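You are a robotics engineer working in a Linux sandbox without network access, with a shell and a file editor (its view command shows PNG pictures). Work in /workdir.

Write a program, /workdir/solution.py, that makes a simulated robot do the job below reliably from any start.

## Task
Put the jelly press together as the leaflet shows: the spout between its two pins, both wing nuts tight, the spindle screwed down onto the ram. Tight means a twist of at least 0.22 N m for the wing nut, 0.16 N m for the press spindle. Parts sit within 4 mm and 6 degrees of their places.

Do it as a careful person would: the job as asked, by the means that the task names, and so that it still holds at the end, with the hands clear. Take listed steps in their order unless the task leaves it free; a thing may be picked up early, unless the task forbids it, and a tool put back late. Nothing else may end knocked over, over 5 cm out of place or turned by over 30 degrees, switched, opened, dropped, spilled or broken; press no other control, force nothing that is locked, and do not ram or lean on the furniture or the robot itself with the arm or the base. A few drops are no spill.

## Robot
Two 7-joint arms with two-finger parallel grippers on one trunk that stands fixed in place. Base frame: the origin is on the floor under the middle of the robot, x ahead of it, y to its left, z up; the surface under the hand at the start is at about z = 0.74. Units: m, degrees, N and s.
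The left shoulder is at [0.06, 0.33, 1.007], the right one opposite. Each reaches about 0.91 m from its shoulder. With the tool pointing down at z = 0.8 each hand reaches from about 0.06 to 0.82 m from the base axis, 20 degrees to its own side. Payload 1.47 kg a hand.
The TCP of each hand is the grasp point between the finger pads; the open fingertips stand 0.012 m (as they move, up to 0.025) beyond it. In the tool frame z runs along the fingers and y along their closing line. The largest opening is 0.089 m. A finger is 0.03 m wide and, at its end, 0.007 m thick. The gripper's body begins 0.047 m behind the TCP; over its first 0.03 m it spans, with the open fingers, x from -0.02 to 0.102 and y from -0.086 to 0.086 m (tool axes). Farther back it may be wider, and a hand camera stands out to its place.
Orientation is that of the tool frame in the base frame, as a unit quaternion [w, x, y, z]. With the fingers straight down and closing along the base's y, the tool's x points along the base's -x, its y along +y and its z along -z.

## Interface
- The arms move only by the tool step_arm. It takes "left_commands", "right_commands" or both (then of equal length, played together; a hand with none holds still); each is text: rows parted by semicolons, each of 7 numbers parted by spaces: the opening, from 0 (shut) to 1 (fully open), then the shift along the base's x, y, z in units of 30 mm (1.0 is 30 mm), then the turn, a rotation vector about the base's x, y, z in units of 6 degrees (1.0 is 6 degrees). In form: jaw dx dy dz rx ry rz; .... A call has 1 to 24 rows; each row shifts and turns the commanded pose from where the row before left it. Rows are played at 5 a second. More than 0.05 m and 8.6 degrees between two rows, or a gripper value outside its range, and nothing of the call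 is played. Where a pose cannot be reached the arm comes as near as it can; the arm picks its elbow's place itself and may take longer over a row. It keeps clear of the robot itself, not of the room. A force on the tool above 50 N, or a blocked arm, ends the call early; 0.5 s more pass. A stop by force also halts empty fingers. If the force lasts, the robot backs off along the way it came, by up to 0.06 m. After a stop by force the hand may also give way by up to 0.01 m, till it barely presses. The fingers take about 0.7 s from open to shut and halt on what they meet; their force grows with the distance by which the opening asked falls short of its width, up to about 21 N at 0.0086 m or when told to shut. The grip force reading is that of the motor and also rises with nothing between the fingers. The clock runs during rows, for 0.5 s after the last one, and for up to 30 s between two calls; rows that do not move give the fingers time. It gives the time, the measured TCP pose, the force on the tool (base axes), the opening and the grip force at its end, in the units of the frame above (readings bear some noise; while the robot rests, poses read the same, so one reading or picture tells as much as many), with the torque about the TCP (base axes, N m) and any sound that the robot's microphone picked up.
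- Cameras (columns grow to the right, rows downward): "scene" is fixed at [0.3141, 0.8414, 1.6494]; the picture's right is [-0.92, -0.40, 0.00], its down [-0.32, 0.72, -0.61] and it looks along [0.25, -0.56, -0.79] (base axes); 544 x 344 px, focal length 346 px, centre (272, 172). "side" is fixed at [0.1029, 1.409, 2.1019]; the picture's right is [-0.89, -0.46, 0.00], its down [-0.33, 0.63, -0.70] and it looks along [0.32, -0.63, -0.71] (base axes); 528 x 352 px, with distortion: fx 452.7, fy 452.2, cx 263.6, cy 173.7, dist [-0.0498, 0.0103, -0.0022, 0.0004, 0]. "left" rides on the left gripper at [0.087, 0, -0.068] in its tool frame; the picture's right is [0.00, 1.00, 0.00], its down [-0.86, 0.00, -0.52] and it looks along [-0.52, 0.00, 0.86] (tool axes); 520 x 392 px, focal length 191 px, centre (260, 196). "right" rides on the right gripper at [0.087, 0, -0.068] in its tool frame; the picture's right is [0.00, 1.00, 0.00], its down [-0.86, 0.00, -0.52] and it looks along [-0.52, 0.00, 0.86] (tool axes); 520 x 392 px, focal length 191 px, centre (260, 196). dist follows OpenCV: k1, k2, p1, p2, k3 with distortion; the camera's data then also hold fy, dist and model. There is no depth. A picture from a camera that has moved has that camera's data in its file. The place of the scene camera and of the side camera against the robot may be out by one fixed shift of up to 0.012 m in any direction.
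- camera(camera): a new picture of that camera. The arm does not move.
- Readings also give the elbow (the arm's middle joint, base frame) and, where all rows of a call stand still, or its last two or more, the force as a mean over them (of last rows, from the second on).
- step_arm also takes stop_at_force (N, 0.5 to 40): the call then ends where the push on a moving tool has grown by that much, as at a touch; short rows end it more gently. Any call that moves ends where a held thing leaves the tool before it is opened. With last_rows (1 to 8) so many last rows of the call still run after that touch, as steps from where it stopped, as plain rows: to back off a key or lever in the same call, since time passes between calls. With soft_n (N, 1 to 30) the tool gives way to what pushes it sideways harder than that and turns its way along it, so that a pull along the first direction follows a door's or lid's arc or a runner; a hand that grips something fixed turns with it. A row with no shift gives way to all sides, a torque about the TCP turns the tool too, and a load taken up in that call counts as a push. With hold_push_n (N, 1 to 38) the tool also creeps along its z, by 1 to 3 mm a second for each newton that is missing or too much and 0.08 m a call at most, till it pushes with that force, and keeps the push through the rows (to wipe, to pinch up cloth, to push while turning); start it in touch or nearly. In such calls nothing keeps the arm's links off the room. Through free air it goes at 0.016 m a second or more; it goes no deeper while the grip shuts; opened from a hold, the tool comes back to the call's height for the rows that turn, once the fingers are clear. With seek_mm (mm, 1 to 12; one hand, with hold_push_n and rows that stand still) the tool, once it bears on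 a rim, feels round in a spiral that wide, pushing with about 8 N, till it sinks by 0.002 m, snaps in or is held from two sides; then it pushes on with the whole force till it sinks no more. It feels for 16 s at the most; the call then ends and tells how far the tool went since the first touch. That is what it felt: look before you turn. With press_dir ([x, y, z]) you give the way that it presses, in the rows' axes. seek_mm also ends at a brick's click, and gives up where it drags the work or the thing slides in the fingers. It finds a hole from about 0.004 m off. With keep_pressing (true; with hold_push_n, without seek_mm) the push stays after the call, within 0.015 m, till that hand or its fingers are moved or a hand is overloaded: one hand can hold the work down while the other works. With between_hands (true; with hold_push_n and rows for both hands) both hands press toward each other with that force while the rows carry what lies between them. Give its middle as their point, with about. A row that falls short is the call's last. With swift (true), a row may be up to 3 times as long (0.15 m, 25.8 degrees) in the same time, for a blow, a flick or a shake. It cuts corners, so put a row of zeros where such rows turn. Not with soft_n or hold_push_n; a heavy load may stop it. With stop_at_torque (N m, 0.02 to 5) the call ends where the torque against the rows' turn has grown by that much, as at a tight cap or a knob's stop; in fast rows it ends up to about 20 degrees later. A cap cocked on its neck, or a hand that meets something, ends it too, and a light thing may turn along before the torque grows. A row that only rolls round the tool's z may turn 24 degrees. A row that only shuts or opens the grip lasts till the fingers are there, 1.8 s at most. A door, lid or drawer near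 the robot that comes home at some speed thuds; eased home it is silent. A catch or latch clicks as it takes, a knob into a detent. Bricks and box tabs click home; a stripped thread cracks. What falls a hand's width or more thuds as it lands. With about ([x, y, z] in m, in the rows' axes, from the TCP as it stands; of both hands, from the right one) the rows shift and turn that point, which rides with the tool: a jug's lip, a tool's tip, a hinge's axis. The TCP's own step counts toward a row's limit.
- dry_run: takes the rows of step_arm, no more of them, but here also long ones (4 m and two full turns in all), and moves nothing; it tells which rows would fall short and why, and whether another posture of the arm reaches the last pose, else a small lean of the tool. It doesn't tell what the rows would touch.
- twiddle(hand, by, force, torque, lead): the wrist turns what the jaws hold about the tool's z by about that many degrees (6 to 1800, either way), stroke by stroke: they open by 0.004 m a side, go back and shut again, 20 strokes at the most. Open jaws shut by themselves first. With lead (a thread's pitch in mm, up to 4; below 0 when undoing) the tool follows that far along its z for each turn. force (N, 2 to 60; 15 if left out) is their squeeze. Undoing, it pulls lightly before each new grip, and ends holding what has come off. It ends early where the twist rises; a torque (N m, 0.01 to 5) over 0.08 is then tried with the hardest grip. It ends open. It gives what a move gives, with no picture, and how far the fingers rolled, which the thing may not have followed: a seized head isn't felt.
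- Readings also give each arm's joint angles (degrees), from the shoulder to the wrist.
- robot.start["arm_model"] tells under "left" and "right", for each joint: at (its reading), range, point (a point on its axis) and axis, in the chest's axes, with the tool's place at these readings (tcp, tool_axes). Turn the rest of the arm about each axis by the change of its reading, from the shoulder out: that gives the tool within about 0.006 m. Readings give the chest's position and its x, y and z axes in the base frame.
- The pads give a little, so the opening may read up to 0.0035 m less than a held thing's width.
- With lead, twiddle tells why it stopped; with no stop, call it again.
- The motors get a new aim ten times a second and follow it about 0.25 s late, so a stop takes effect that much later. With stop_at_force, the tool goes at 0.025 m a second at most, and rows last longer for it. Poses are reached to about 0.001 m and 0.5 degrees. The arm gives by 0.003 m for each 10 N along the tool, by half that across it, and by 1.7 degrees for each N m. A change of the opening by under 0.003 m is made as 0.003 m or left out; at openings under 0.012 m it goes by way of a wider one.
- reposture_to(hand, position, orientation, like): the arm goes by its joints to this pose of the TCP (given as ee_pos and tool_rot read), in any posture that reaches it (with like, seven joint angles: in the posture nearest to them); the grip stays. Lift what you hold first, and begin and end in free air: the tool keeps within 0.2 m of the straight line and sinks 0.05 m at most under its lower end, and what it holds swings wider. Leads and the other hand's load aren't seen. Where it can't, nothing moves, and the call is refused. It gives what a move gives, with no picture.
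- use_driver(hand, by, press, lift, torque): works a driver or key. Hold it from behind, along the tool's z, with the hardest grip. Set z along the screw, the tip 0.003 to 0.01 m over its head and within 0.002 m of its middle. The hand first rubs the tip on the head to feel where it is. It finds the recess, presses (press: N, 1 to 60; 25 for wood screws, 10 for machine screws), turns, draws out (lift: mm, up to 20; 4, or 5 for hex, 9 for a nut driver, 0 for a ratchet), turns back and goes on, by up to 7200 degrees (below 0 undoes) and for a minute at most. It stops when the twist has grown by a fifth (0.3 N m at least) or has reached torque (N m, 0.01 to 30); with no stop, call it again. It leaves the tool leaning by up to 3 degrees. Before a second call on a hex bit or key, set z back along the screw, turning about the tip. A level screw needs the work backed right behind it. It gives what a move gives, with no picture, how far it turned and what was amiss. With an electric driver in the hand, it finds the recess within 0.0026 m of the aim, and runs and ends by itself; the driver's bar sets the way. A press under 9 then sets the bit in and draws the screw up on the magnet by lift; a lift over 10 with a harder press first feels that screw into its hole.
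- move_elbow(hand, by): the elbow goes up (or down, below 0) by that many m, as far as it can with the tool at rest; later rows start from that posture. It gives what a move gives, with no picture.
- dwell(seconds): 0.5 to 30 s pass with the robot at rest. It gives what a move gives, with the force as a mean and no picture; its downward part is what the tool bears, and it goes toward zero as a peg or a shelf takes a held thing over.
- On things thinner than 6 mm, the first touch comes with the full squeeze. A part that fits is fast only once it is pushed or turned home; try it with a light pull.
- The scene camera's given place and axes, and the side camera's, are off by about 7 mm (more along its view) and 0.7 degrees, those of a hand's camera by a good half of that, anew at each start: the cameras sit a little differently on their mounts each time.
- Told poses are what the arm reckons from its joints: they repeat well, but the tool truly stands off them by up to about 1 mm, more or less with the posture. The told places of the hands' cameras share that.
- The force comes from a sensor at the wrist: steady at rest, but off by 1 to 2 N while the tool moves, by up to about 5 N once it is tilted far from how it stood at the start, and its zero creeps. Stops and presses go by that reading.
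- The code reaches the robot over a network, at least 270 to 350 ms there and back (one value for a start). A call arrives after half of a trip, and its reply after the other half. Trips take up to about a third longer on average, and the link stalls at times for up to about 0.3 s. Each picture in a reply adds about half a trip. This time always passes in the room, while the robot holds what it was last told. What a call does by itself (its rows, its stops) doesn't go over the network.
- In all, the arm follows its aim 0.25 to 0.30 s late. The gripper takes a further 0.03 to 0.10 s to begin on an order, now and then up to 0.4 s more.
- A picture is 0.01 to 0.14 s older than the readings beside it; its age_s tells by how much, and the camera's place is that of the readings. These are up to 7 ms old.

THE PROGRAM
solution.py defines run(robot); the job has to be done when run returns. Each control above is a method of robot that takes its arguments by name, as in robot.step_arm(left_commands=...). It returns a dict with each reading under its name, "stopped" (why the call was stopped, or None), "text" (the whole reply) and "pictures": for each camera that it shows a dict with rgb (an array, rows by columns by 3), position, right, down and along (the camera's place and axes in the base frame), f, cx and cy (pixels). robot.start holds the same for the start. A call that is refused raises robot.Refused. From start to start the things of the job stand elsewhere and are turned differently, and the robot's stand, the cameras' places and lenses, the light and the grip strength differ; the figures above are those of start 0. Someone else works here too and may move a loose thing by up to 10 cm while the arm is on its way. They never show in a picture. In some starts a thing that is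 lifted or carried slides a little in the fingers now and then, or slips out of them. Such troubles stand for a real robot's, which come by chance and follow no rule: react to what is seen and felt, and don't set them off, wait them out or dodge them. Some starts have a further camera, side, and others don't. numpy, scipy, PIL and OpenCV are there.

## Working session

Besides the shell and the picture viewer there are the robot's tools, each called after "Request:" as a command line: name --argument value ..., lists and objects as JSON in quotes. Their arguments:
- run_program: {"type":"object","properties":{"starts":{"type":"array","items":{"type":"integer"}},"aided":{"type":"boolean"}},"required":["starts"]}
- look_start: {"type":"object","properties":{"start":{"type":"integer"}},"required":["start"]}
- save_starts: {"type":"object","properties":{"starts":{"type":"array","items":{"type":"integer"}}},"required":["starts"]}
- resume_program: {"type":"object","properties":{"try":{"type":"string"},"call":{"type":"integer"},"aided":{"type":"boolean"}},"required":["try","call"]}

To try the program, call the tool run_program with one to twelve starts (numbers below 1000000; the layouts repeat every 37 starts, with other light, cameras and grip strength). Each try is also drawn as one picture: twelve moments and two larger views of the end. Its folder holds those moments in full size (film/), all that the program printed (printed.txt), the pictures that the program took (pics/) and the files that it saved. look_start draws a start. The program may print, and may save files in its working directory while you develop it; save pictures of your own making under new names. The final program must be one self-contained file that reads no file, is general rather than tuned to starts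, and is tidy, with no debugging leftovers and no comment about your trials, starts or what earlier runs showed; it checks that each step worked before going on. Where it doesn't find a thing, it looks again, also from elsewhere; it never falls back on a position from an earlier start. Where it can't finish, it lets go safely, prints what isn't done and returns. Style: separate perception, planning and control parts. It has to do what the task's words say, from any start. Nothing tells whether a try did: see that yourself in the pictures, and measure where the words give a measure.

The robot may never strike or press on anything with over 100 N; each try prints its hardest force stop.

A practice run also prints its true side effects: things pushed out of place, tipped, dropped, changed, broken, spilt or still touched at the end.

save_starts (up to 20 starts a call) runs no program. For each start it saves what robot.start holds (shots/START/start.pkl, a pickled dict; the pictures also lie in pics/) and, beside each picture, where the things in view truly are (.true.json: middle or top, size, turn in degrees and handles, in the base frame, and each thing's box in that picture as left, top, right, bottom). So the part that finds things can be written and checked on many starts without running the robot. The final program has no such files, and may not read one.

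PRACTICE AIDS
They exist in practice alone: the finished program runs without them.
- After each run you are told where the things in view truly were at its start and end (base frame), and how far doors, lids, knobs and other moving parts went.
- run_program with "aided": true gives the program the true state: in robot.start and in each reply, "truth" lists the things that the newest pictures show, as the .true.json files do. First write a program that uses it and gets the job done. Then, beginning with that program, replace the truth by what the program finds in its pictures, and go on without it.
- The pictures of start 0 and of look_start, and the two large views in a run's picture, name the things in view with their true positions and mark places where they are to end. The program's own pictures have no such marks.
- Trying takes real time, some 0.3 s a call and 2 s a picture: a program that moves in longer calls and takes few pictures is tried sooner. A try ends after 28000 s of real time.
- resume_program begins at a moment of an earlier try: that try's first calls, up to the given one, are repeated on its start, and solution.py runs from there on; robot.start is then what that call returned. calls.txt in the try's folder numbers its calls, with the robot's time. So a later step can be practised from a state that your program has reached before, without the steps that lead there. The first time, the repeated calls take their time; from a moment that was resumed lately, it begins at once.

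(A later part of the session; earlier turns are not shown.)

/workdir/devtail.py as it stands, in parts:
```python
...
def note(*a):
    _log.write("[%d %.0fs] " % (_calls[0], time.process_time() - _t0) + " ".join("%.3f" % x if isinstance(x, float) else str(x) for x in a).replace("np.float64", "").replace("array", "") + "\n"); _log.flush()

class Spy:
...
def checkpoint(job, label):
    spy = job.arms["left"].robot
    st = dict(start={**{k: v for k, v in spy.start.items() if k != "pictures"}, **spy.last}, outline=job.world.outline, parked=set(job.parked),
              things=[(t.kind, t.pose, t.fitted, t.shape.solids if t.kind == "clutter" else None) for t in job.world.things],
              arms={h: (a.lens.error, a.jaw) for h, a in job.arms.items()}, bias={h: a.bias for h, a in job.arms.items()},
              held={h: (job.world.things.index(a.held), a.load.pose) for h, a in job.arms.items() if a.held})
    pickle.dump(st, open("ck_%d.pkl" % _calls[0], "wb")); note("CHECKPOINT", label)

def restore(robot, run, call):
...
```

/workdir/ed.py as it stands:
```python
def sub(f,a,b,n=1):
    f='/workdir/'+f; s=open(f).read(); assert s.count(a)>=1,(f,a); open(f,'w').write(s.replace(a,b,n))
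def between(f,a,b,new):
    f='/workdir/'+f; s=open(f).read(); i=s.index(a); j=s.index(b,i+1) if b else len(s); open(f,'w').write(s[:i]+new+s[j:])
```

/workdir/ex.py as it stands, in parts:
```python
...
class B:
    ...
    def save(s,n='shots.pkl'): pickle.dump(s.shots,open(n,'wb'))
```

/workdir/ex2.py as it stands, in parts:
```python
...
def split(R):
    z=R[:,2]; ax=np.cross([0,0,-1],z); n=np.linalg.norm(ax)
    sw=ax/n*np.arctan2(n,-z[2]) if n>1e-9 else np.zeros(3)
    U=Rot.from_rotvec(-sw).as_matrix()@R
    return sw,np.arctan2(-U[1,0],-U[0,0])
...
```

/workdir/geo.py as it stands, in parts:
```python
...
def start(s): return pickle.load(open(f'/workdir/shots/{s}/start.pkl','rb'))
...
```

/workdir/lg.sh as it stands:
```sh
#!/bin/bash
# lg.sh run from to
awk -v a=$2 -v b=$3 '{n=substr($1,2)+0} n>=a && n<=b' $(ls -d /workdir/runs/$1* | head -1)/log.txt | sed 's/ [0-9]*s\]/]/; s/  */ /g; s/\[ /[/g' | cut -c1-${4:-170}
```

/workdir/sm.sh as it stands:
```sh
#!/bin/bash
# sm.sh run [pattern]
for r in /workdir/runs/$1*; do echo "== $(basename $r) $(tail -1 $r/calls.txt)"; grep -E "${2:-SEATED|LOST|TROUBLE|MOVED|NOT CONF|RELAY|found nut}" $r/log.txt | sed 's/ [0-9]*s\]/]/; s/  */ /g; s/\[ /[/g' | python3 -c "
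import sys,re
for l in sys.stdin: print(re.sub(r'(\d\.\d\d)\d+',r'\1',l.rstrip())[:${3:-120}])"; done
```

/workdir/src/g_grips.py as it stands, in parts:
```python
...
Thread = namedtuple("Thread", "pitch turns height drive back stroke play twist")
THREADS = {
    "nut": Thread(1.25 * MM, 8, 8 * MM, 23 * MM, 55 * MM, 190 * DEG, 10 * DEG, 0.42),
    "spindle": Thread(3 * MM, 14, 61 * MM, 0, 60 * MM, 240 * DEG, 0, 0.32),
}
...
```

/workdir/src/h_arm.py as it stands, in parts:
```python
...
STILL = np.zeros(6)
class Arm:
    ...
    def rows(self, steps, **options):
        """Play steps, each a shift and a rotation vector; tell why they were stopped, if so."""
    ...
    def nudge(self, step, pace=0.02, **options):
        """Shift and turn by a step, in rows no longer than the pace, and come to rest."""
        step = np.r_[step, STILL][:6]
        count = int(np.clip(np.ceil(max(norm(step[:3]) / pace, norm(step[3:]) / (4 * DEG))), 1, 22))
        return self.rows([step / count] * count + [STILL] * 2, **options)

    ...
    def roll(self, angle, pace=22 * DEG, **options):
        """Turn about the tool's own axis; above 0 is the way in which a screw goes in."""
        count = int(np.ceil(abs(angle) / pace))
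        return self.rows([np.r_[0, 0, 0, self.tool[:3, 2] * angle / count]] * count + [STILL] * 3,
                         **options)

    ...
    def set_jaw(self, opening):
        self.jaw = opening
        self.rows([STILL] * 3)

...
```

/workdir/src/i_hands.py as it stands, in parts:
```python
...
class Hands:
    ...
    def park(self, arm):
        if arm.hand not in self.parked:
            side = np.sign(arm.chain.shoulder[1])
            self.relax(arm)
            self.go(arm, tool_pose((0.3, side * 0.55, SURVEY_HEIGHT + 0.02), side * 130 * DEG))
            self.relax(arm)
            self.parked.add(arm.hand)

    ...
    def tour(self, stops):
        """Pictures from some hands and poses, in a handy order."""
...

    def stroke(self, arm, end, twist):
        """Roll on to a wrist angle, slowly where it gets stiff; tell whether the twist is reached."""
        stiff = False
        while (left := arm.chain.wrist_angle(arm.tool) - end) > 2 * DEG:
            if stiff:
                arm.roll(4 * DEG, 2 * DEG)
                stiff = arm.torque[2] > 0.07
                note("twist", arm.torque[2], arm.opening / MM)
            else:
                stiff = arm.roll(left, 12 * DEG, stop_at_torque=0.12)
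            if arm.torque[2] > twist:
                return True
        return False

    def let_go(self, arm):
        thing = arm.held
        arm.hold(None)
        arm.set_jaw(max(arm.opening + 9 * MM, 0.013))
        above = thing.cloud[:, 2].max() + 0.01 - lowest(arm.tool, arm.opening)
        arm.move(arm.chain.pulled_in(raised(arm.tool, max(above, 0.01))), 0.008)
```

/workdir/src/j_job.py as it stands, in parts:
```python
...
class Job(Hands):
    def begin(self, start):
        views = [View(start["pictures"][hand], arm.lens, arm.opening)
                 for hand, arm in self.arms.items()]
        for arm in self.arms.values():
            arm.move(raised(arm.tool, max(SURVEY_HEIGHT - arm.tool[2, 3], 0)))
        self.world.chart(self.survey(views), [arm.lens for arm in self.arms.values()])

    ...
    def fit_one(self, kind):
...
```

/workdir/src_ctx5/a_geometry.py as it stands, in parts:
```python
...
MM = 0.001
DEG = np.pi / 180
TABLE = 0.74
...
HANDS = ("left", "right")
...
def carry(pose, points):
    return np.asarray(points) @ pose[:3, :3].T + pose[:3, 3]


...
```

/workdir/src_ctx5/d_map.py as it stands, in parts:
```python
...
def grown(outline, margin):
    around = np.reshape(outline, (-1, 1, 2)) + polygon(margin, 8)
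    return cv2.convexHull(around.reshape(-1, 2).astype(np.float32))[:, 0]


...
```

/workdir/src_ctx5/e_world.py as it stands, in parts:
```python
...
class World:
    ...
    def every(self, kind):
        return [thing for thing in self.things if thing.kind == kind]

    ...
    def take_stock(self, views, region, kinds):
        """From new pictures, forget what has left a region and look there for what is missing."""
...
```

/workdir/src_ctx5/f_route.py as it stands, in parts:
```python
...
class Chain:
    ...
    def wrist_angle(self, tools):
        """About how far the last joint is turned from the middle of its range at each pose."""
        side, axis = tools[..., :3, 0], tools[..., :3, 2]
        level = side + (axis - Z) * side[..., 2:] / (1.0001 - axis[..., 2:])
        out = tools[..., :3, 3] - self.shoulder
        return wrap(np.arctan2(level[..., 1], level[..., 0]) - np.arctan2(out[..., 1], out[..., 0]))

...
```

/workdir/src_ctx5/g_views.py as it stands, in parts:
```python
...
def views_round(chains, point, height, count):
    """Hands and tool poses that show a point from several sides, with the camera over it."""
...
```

```bash
cd /workdir && python - <<'EOF'
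from ed import *
between('src/i_hands.py','    def stroke(self','    def let_go','''    def stroke(self, arm, end, twist):
        """Roll on to a wrist angle, slowly once it gets stiff; tell whether the twist is held."""
        def left():
            return arm.chain.wrist_angle(arm.tool) - end

        if not arm.roll(left(), 12 * DEG, stop_at_torque=0.12) and arm.torque[2] < twist:
            return False
        for _ in range(int(left() / (5 * DEG)) + 1):
            arm.roll(5 * DEG, 2.5 * DEG)
            note("twist", arm.torque[2], arm.opening / MM, arm.chain.wrist_angle(arm.tool) / DEG)
            if all(arm.torque[2] > twist and not arm.rows([STILL]) for _ in range(3)):
                return True
        return False

''')
sub('src/g_grips.py','10 * DEG, 0.42','10 * DEG, 0.36')
sub('src/g_grips.py','240 * DEG, 0, 0.32','240 * DEG, 0, 0.28')
EOF
cat > e4.py <<'EOF'

def experiment(robot):
    job = restore(robot, "030_start42", 591)
    job.fit_one("spindle")
    arm = job.arms["left"]
    arm.nudge(-Z * 0.035, 0.005, stop_at_force=6); arm.set_jaw(0)
    for k in range(8):
        arm.roll(5 * DEG, 2.5 * DEG); T = [arm.torque[2]]
        for j in range(2): arm.rows([STILL]); T.append(arm.torque[2])
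        note("twist more", np.array(T), arm.opening / MM, [l for l in arm.reply["text"].split("\n") if "sound" in l.lower()])
    arm.set_jaw(0.06); arm.nudge(Z * 0.035)
    for arm in job.arms.values(): job.park(arm)
EOF
EXP=e4.py ./build.sh
```

```text
(no output)
```

Request:
resume_program --try "030_start42" --call 591

```text
start 42: the program ran to its end; ended at 1597 s after 144 calls; force stops 0; side effects: none; picture: runs/031_start42/film.png
truly, at the start (base frame, m): jelly press stand middle [0.565, 0.25, 0.835], turned -87.0 degrees; juice pan middle [0.435, 0.605, 0.75], turned 12.0 degrees; socket ring middle [0.656, 0.484, 0.749], turned -86.0 degrees; oak stave middle [0.333, 0.143, 0.787], turned 83.0 degrees; oak stave middle [0.333, 0.03, 0.787], turned -86.0 degrees; oak stave middle [0.334, 0.091, 0.787], turned -90.0 degrees; oak stave middle [0.37, -0.234, 0.787], turned -29.0 degrees; oak stave middle [0.336, -0.127, 0.787], turned 173.0 degrees; oak stave middle [0.716, 0.155, 0.787], turned 168.0 degrees; oak stave middle [0.544, -0.298, 0.787], turned -98.0 degrees; oak stave middle [0.389, 0.113, 0.787], turned -137.0 degrees; oak stave middle [0.732, 0.317, 0.787], turned 89.0 degrees; basket hoop middle [0.652, 0.02, 0.748], turned -3.0 degrees; wooden ram middle [0.814, 0.627, 0.788], turned -61.0 degrees; press yoke middle [0.382, 0.297, 0.751], turned -91.0 degrees; thick washer middle [0.501, -0.15, 0.758], turned -90.0 degrees
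truly, at the end (base frame, m): jelly press stand middle [0.565, 0.25, 0.835], turned -87.0 degrees; juice pan middle [0.551, 0.249, 0.782], turned -87.0 degrees; socket ring middle [0.564, 0.251, 0.785], turned 73.0 degrees; oak stave middle [0.591, 0.299, 0.827], turned 153.0 degrees; oak stave middle [0.521, 0.284, 0.827], turned -127.0 degrees; oak stave middle [0.524, 0.212, 0.827], turned -47.0 degrees; oak stave middle [0.617, 0.272, 0.827], turned -67.0 degrees; oak stave middle [0.619, 0.234, 0.827], turned -107.0 degrees; oak stave middle [0.559, 0.195, 0.827], turned -7.0 degrees; oak stave middle [0.51, 0.247, 0.827], turned 93.0 degrees; oak stave middle [0.553, 0.305, 0.827], turned 12.0 degrees; oak stave middle [0.596, 0.203, 0.827], turned 33.0 degrees; basket hoop middle [0.566, 0.252, 0.865], turned -7.0 degrees; wooden ram middle [0.565, 0.25, 0.842], turned 122.0 degrees; press yoke middle [0.565, 0.251, 0.911], turned 92.0 degrees; thick washer middle [0.569, 0.138, 0.918], turned -176.0 degrees
```

```bash
cd /workdir && ./sm.sh 031 "TAKE|RELAY|LEFT|TIGHT|twist|LOST|CHECK|no route|-2[0-9][0-9]\.[0-9]* *\] .'stop_at_tor" 190 | sed 's/{[^}]*}//; s/the torque.*//'; cat runs/031*/printed.txt | tail -3
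```

```text
== 031_start42 735 1596.5 s step_arm
[591] CHECKPOINT spindle
[591] TAKE left spindle [0.59 -0.15 0.78] lean 10.00 width 0.04 opening 0.07
[610] LEFT -0.34
[614] CHECKPOINT started
[623] . l 23x[0. 0. 0. -0.1 0.7 -239.7]  p [565.4 251. 1001.2] F [-2.2, 3.2, 0.1] T [-0.33, -0.27, 0.03] w48.4 g27
[628] . l 24x[0. 0. 0. 1.2 0.9 -240.1]  p [565.4 251.3 998.4] F [2.4, 2.6, 0.5] T [0.07, 0.34, 0.04] w48.4 g28
[633] . l 23x[0. 0. 0. 1.1 -0.1 -239.8]  p [564.8 250.8 997.3] F [2.0, -0.8, -1.1] T [0.1, 0.41, -0.05] w48.4 g28
[638] . l 23x[0. 0. 0. 0.9 -1.2 -239.8]  p [564.8 250.7 994.8] F [1.7, -0.5, -2.0] T [0.11, 0.38, -0.01] w48.4 g28
[643] . l 23x[0. 0. 0. -0.7 -0.1 -240. ]  p [564.6 250.9 992. ] F [-0.4, -0.1, -1.8] T [-0.01, 0.03, -0.03] w48.4 g28
[648] . l 24x[0. 0. 0. -0.1 0.7 -240.2]  p [565.3 251.2 990. ] F [0.5, 0.0, -3.3] T [0.0, 0.0, -0.05] w48.4 g28
[653] . l 23x[0. 0. 0. 0.3 0.4 -239.7]  p [565.1 249.4 995.1] F [0.7, 0.3, 1.3] T [0.0, 0.07, -0.01] w0.0 g22 stopped in row 5 (left hand): the held thing left the to
[654] twist -0.01 0.00 63.38
[655] twist -0.02 0.00 58.30
[656] twist -0.01 0.00 53.27
[657] twist -0.02 0.00 48.37
[658] twist -0.01 0.00 43.38
[659] twist -0.02 0.00 38.41
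[660] twist -0.01 0.00 33.32
[661] twist -0.01 0.00 28.33
[662] twist -0.01 0.00 23.48
[663] twist -0.02 0.00 18.52
[664] twist -0.01 0.00 13.46
[665] twist -0.02 0.00 8.53
[666] twist 0.00 0.00 3.24
[667] twist -0.01 0.00 -1.81
[668] twist -0.01 0.00 -6.63
[669] twist -0.01 0.00 -11.85
[670] twist -0.01 0.00 -16.71
[671] twist -0.01 0.00 -21.91
[672] twist -0.01 0.00 -26.63
[673] twist -0.01 0.00 -31.60
[674] twist -0.01 0.00 -36.54
[675] twist -0.01 0.00 -41.72
[676] twist -0.01 0.00 -46.69
[677] twist -0.02 0.00 -51.89
[678] twist -0.01 0.00 -56.72
[679] twist -0.02 0.00 -61.68
[680] twist -0.02 0.00 -66.85
[681] twist -0.02 0.00 -71.81
[682] twist -0.03 0.00 -76.45
[683] twist -0.01 0.00 -81.49
[684] twist -0.02 0.00 -86.66
[685] twist -0.01 0.00 -91.63
[686] twist -0.01 0.00 -96.78
[687] twist -0.01 0.00 -101.87
[688] twist -0.03 0.00 -106.78
[689] twist -0.02 0.00 -111.78
[690] twist -0.02 0.00 -116.71
[691] twist 0.00 0.00 -121.65
[696] . l 24x[0. 0. 0. 0. 0. -240.1]  p [564.4 251.2 987.8] F [-0.7, 1.5, 0.4] T [0.01, 0.13, -0.15] w52.4 g28 stopped in row 14 (left hand): 
[697] twist 0.17 52.40 -35.77
[698] twist 0.18 52.40 -40.65
[699] twist 0.26 52.40 -45.22
[700] twist 0.26 52.40 -50.35
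[701] twist 0.98 53.20 -54.09
[706] TIGHT True 0.90
[711] twist more [0.89 0.89 0.89] 53.60 []
[714] twist more [0.73 0.72 0.7 ] 54.00 []
[717] twist more [0.54 0.59 0.58] 53.60 []
[720] twist more [0.3 0.29 0.3 ] 52.80 []
[723] twist more [0.41 0.4 0.4 ] 51.90 []
[726] twist more [0.36 0.35 0.36] 50.80 []
[729] twist more [0.1 0.1 0.09] 49.60 []
[732] twist more [0.77 0.79 0.73] 48.90 []
```

```bash
cd /workdir && ./lg.sh 031 608 623 200 | sed 's/the force on.*//; s/{[^}]*}//; s/ T \[[^]]*\]//' ; echo;  ./lg.sh 031 644 654 330 | sed 's/the force on.*//; s/{[^}]*}//; s/ T \[[^]]*\]//'; echo; ./lg.sh 031 691 708 200 | sed 's/the force on.*//; s/{[^}]*}//; s/the torque.*//'| grep -v twist; python - <<'EOF'
from PIL import Image
im=Image.open('/workdir/runs/031_start42/film.png').crop((0,600,640,1000)).crop((240,80,440,280)).resize((800,800),Image.LANCZOS); im.save('/workdir/v/a.png')
EOF
ls runs/031_start42/film
```

```text
[608] inhand spindle 0.620 0.620 [-0. -0. 0.] [-0. 0. 0.] 
[608] confirm yoke 0.680 [-0.069 -0.19 -0. ] 0.680 [-0.1 -0.243 -0.072] [0. 0. -0.034]
[608] off [-0.206 0.671 6.951] [0.166 -0.012 -0.248]
[609] . l 3x[0.3 -0.3 0.1 -0.2 -0. 0.2]  p [563.8 252.1 1011.1] F [0.2, 0.0, -0.5] w48.4 g28 
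[610] . l 16x[0. 0. -14. 0. 0. 0.]  p [563.8 252. 1003.4] F [0.1, -0.1, 0.2] w48.4 g28 stopped in row 8 (left hand): 
[610] LEFT -0.347
[611] . l 14x[0. 0. 0. 0. 0. -45.]  p [564.9 252.4 1002.8] F [-0.5, -0
[612] . l 8x[0. 0. 6. 0. 0. 0.]  p [564.9 252.4 1002.8] F [-0.1, 0.1, -1.3] w48.4 g28 stopped in row 7 (left hand): 
[613] . l 3x[0. 0. 0. 0. 0. 0.] p [564.9 252.4 1002.7] F [0.4, -0.1, 0.4] w57.5 g0 
[614] . l 5x[0. 0. 23.5 0. 0. 0. ] p [564.3 252.1 1026.6] F [0.1, -0.1, 0.4] w57.5 g0 
[614] CHECKPOINT started
[615] . l 13x[0.5 -1.7 0. 10.1 5.6 59.6] p [565.7 251.1 1026.5] F [0.2, -0.1, 0.4] w60.8 g0 
[616] . l 7x[-0.9 -0.7 -21.9 0.1 0.1 -0.2]  p [564.6 250.2 1003.9] F [0.5, 0.0, 0.4] w60.8 g0 
[617] . l 3x[0. 0. 0. 0. 0. 0.] p [565. 250.8 1004.5] F [3.1, 0.7, 0.4] w48.4 g28 
[618] . l 12x[0. 0. 0. -0.1 0.4 -101.3]  p [565. 250.6 1003.4] F [2.7, 1.2, 0.6] w48.4 g28 
[619] . l 3x[0. 0. 0. 0. 0. 0.] p [564.9 250.2 1004.4] F [0.1, 0.0, 0.5] w59.6 g0 
[620] . l 14x[0. 0. 0. -0. -2.1 240. ] p [564.1 250.6 1004.3] F [0.1, -0.2, 0.6] w60.1 g0 
[621] . l 3x[0.7 -0.2 -0.5 -0.5 -0.3 -0.3]  p [565.6 250.5 1004.2] F [0.3, 0.1, 0.4] w59.6 g0 
[622] . l 3x[0. 0. 0. 0. 0. 0.] p [565.1 250.4 1004.4] F [0.4, 0.1, 0.3] w48.4 g27 
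[623] . l 23x[0. 0. 0. -0.1 0.7 -239.7]  p [565.4 251. 1001.2] F [-2.2, 3.2, 0.1] w48.4 g27 

[644] . l 3x[0. 0. 0. 0. 0. 0.] p [565. 250.6 995. ] F [0.5, -0.3, 0.5] w60.1 g0 
[645] . l 14x[0. 0. 0. -0.8 0.7 240. ] p [564.6 250.4 995.6] F [0.3, 0.1, 0.3] w60.1 g0 
[646] . l 3x[0.2 -0. -1.8 -0.1 0.6 0.1]  p [564.6 250.2 993. ] F [0.6, 0.2, 0.3] w60.1 g0 
[647] . l 3x[0. 0. 0. 0. 0. 0.] p [565. 250.4 993.4] F [0.8, 0.1, 0.4] w48.4 g28 
[648] . l 24x[0. 0. 0. -0.1 0.7 -240.2]  p [565.3 251.2 990. ] F [0.5, 0.0, -3.3] w48.4 g28 
[649] . l 3x[0. 0. 0. 0. 0. 0.] p [565.2 250.4 993.5] F [0.4, 0.0, 0.5] w60.1 g0 
[650] . l 14x[0. 0. 0. 0. 0. 240.] p [565.4 250.6 993.3] F [0.4, -0.1, 0.4] w60.1 g0 
[651] . l 3x[-0.6 -0.2 -1.5 0.3 -0. -0.2]  p [564.2 250.3 992.1] F [0.4, 0.0, 0.4] w60.1 g0 
[652] . l 3x[0. 0. 0. 0. 0. 0.] p [564.7 249.5 995.9] F [-1.0, -0.5, 6.2] w0.0 g22 
[653] . l 23x[0. 0. 0. 0.3 0.4 -239.7]  p [565.1 249.4 995.1] F [0.7, 0.3, 1.3] w0.0 g22 stopped in row 5 (left hand): the held thing left the tool; the commanded pose is now the measured one 
[654] . l 5x[0. 0. 0. 0. 0. -5.] p [565. 249.1 995.1] F [0.4, 0.0, 0.3] w0.0 g23 
[654] twist -0.010 0.000 63.381

[691] . l 5x[0. 0. 0. 0.1 -0. -5. ] p [565.6 249.6 995.4] F [0.1, 0.0, 0.4] T [0.02, 0.02, 0.0] w0.0 g23 
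[692] . l 3x[0. 0. 0. 0. 0. 0.] p [565.4 250. 995.4] F [0.4, -0.1, 0.4] T [0.03, 0.05, -0.02] w60.1 g0 
[693] . l 14x[0. 0. 0. -3.2 0.1 240. ] p [565.2 249.7 995. ] F [0.2, 0.3, 0.4] T [-0.02, 0.02, -0.01] w59.6 g0 
[694] . l 4x[-0.4 0.7 -5.2 -0.1 1. 1.7]  p [564.9 250.1 989.4] F [0.5, 0.0, 0.2] T [0.01, 0.09, -0.02] w59.6 g0 
[695] . l 3x[0. 0. 0. 0. 0. 0.] p [565.1 250.1 989.7] F [0.4, 0.0, 0.5] T [0.01, 0.05, -0.04] w52.4 g28 
[696] . l 24x[0. 0. 0. 0. 0. -240.1]  p [564.4 251.2 987.8] F [-0.7, 1.5, 0.4] T [0.01, 0.13, -0.15] w52.4 g28 stopped in row 14 (left hand): 
[697] . l 5x[0. 0. 0. -0. 0. -5.] p [564.4 251.3 987.8] F [0.1, 0.3, 0.6] T [0.01, 0.04, 0.17] w52.4 g28 
[698] . l 5x[0. 0. 0. -0. 0. -5.] p [564.5 251.3 987.7] F [0.4, -0.1, 0.6] T [0.05, 0.04, 0.18] w52.4 g28 
[699] . l 5x[0. 0. 0. -0. 0. -5.] p [564.5 251.4 987.7] F [0.4, -0.2, 0.3] T [0.01, 0.04, 0.26] w52.4 g28 
[700] . l 5x[0. 0. 0. 0. 0. -5.] p [564.6 251.4 987.6] F [0.4, -0.3, 0.5] T [0.01, 0.03, 0.26] w52.4 g27 
[701] . l 5x[0. 0. 0. 0. 0. -5.] p [564.6 251.8 987.4] F [-1.6, 0.6, 0.8] T [0.02, 0.05, 0.98] w53.2 g28 
[702] . l 1x[0. 0. 0. 0. 0. 0.] p [564.7 251.7 987.4] F [-2.0, 1.4, 0.7] T [0.04, 0.07, 0.95] w53.2 g27 
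[703] . l 1x[0. 0. 0. 0. 0. 0.] p [564.7 251.7 987.4] F [-2.0, 1.5, 0.8] T [0.03, 0.07, 0.95] w53.2 g28 
[704] . l 1x[0. 0. 0. 0. 0. 0.] p [564.7 251.7 987.4] F [-2.0, 1.4, 0.7] T [0.05, 0.06, 0.94] w53.2 g28 
[705] . l 3x[0. 0. 0. 0. 0. 0.] p [564.8 251.3 987.4] F [0.2, -0.1, 0.8] T [0.04, 0.01, -0.01] w60.1 g0 
[706] . l 7x[0. 0. 35. 0. 0. 0.] p [564.4 251.3 1023.1] F [0.5, -0.2, 0.4] T [0.05, 0.07, -0.02] w60.1 g0 
[706] TIGHT True 0.903
[707] . l 10x[0. 0. -35. 0. 0. 0.]  p [564.6 251.1 987.6] F [0.6, 0.1, 0.5] T [0.01, 0.09, -0.01] w60.1 g0 
[708] . l 3x[0. 0. 0. 0. 0. 0.] p [564.8 251.1 988. ] F [0.6, 0.0, 0.6] T [0.0, 0.08, -0.01] w53.6 g28 
00_1026s.png
01_1084s.png
02_1144s.png
03_1144s.png
04_1204s.png
05_1269s.png
06_1336s.png
07_1413s.png
08_1489s.png
09_1489s.png
10_1568s.png
11_1597s.png
```

```bash
cd /workdir && python - <<'EOF'
from ed import *
sub('src/g_grips.py','10 * DEG, 0.36','10 * DEG, 0.38')
sub('src/g_grips.py','Thread(3 * MM, 14, 61 * MM, 0, 60 * MM, 240 * DEG, 0, 0.28','Thread(5 * MM, 7, 58 * MM, 0, 60 * MM, 240 * DEG, 0, 0.3')
sub('src/i_hands.py','''int(left() / (5 * DEG)) + 1):
            arm.roll(5 * DEG, 2.5 * DEG)''','''int(left() / (4 * DEG)) + 1):
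            arm.roll(4 * DEG, 2 * DEG)''')
EOF
cat > e5.py <<'EOF'

def experiment(robot):
    job = Job(Spy(robot))
    pickle.dump({h: robot.start["pictures"][h] for h in HANDS}, open("first.pkl", "wb"))
    job.begin(robot.start)
    checkpoint(job, "chart")
    w = job.world
    for board in w.every("board"):
        p = carry(board.pose, (-0.07, 0, 0))
        views = job.tour(views_round(job.chains, p, TABLE + 0.1, 4))
        if len(views) < 4: views += job.tour(views_round(job.chains, p, TABLE + 0.15, 3))
        w.take_stock(views, grown(p[:2], 0.13), ("nut", "washer"))
        checkpoint(job, "nuts")
EOF
EXP=e5.py ./build.sh
```

```text
(no output)
```

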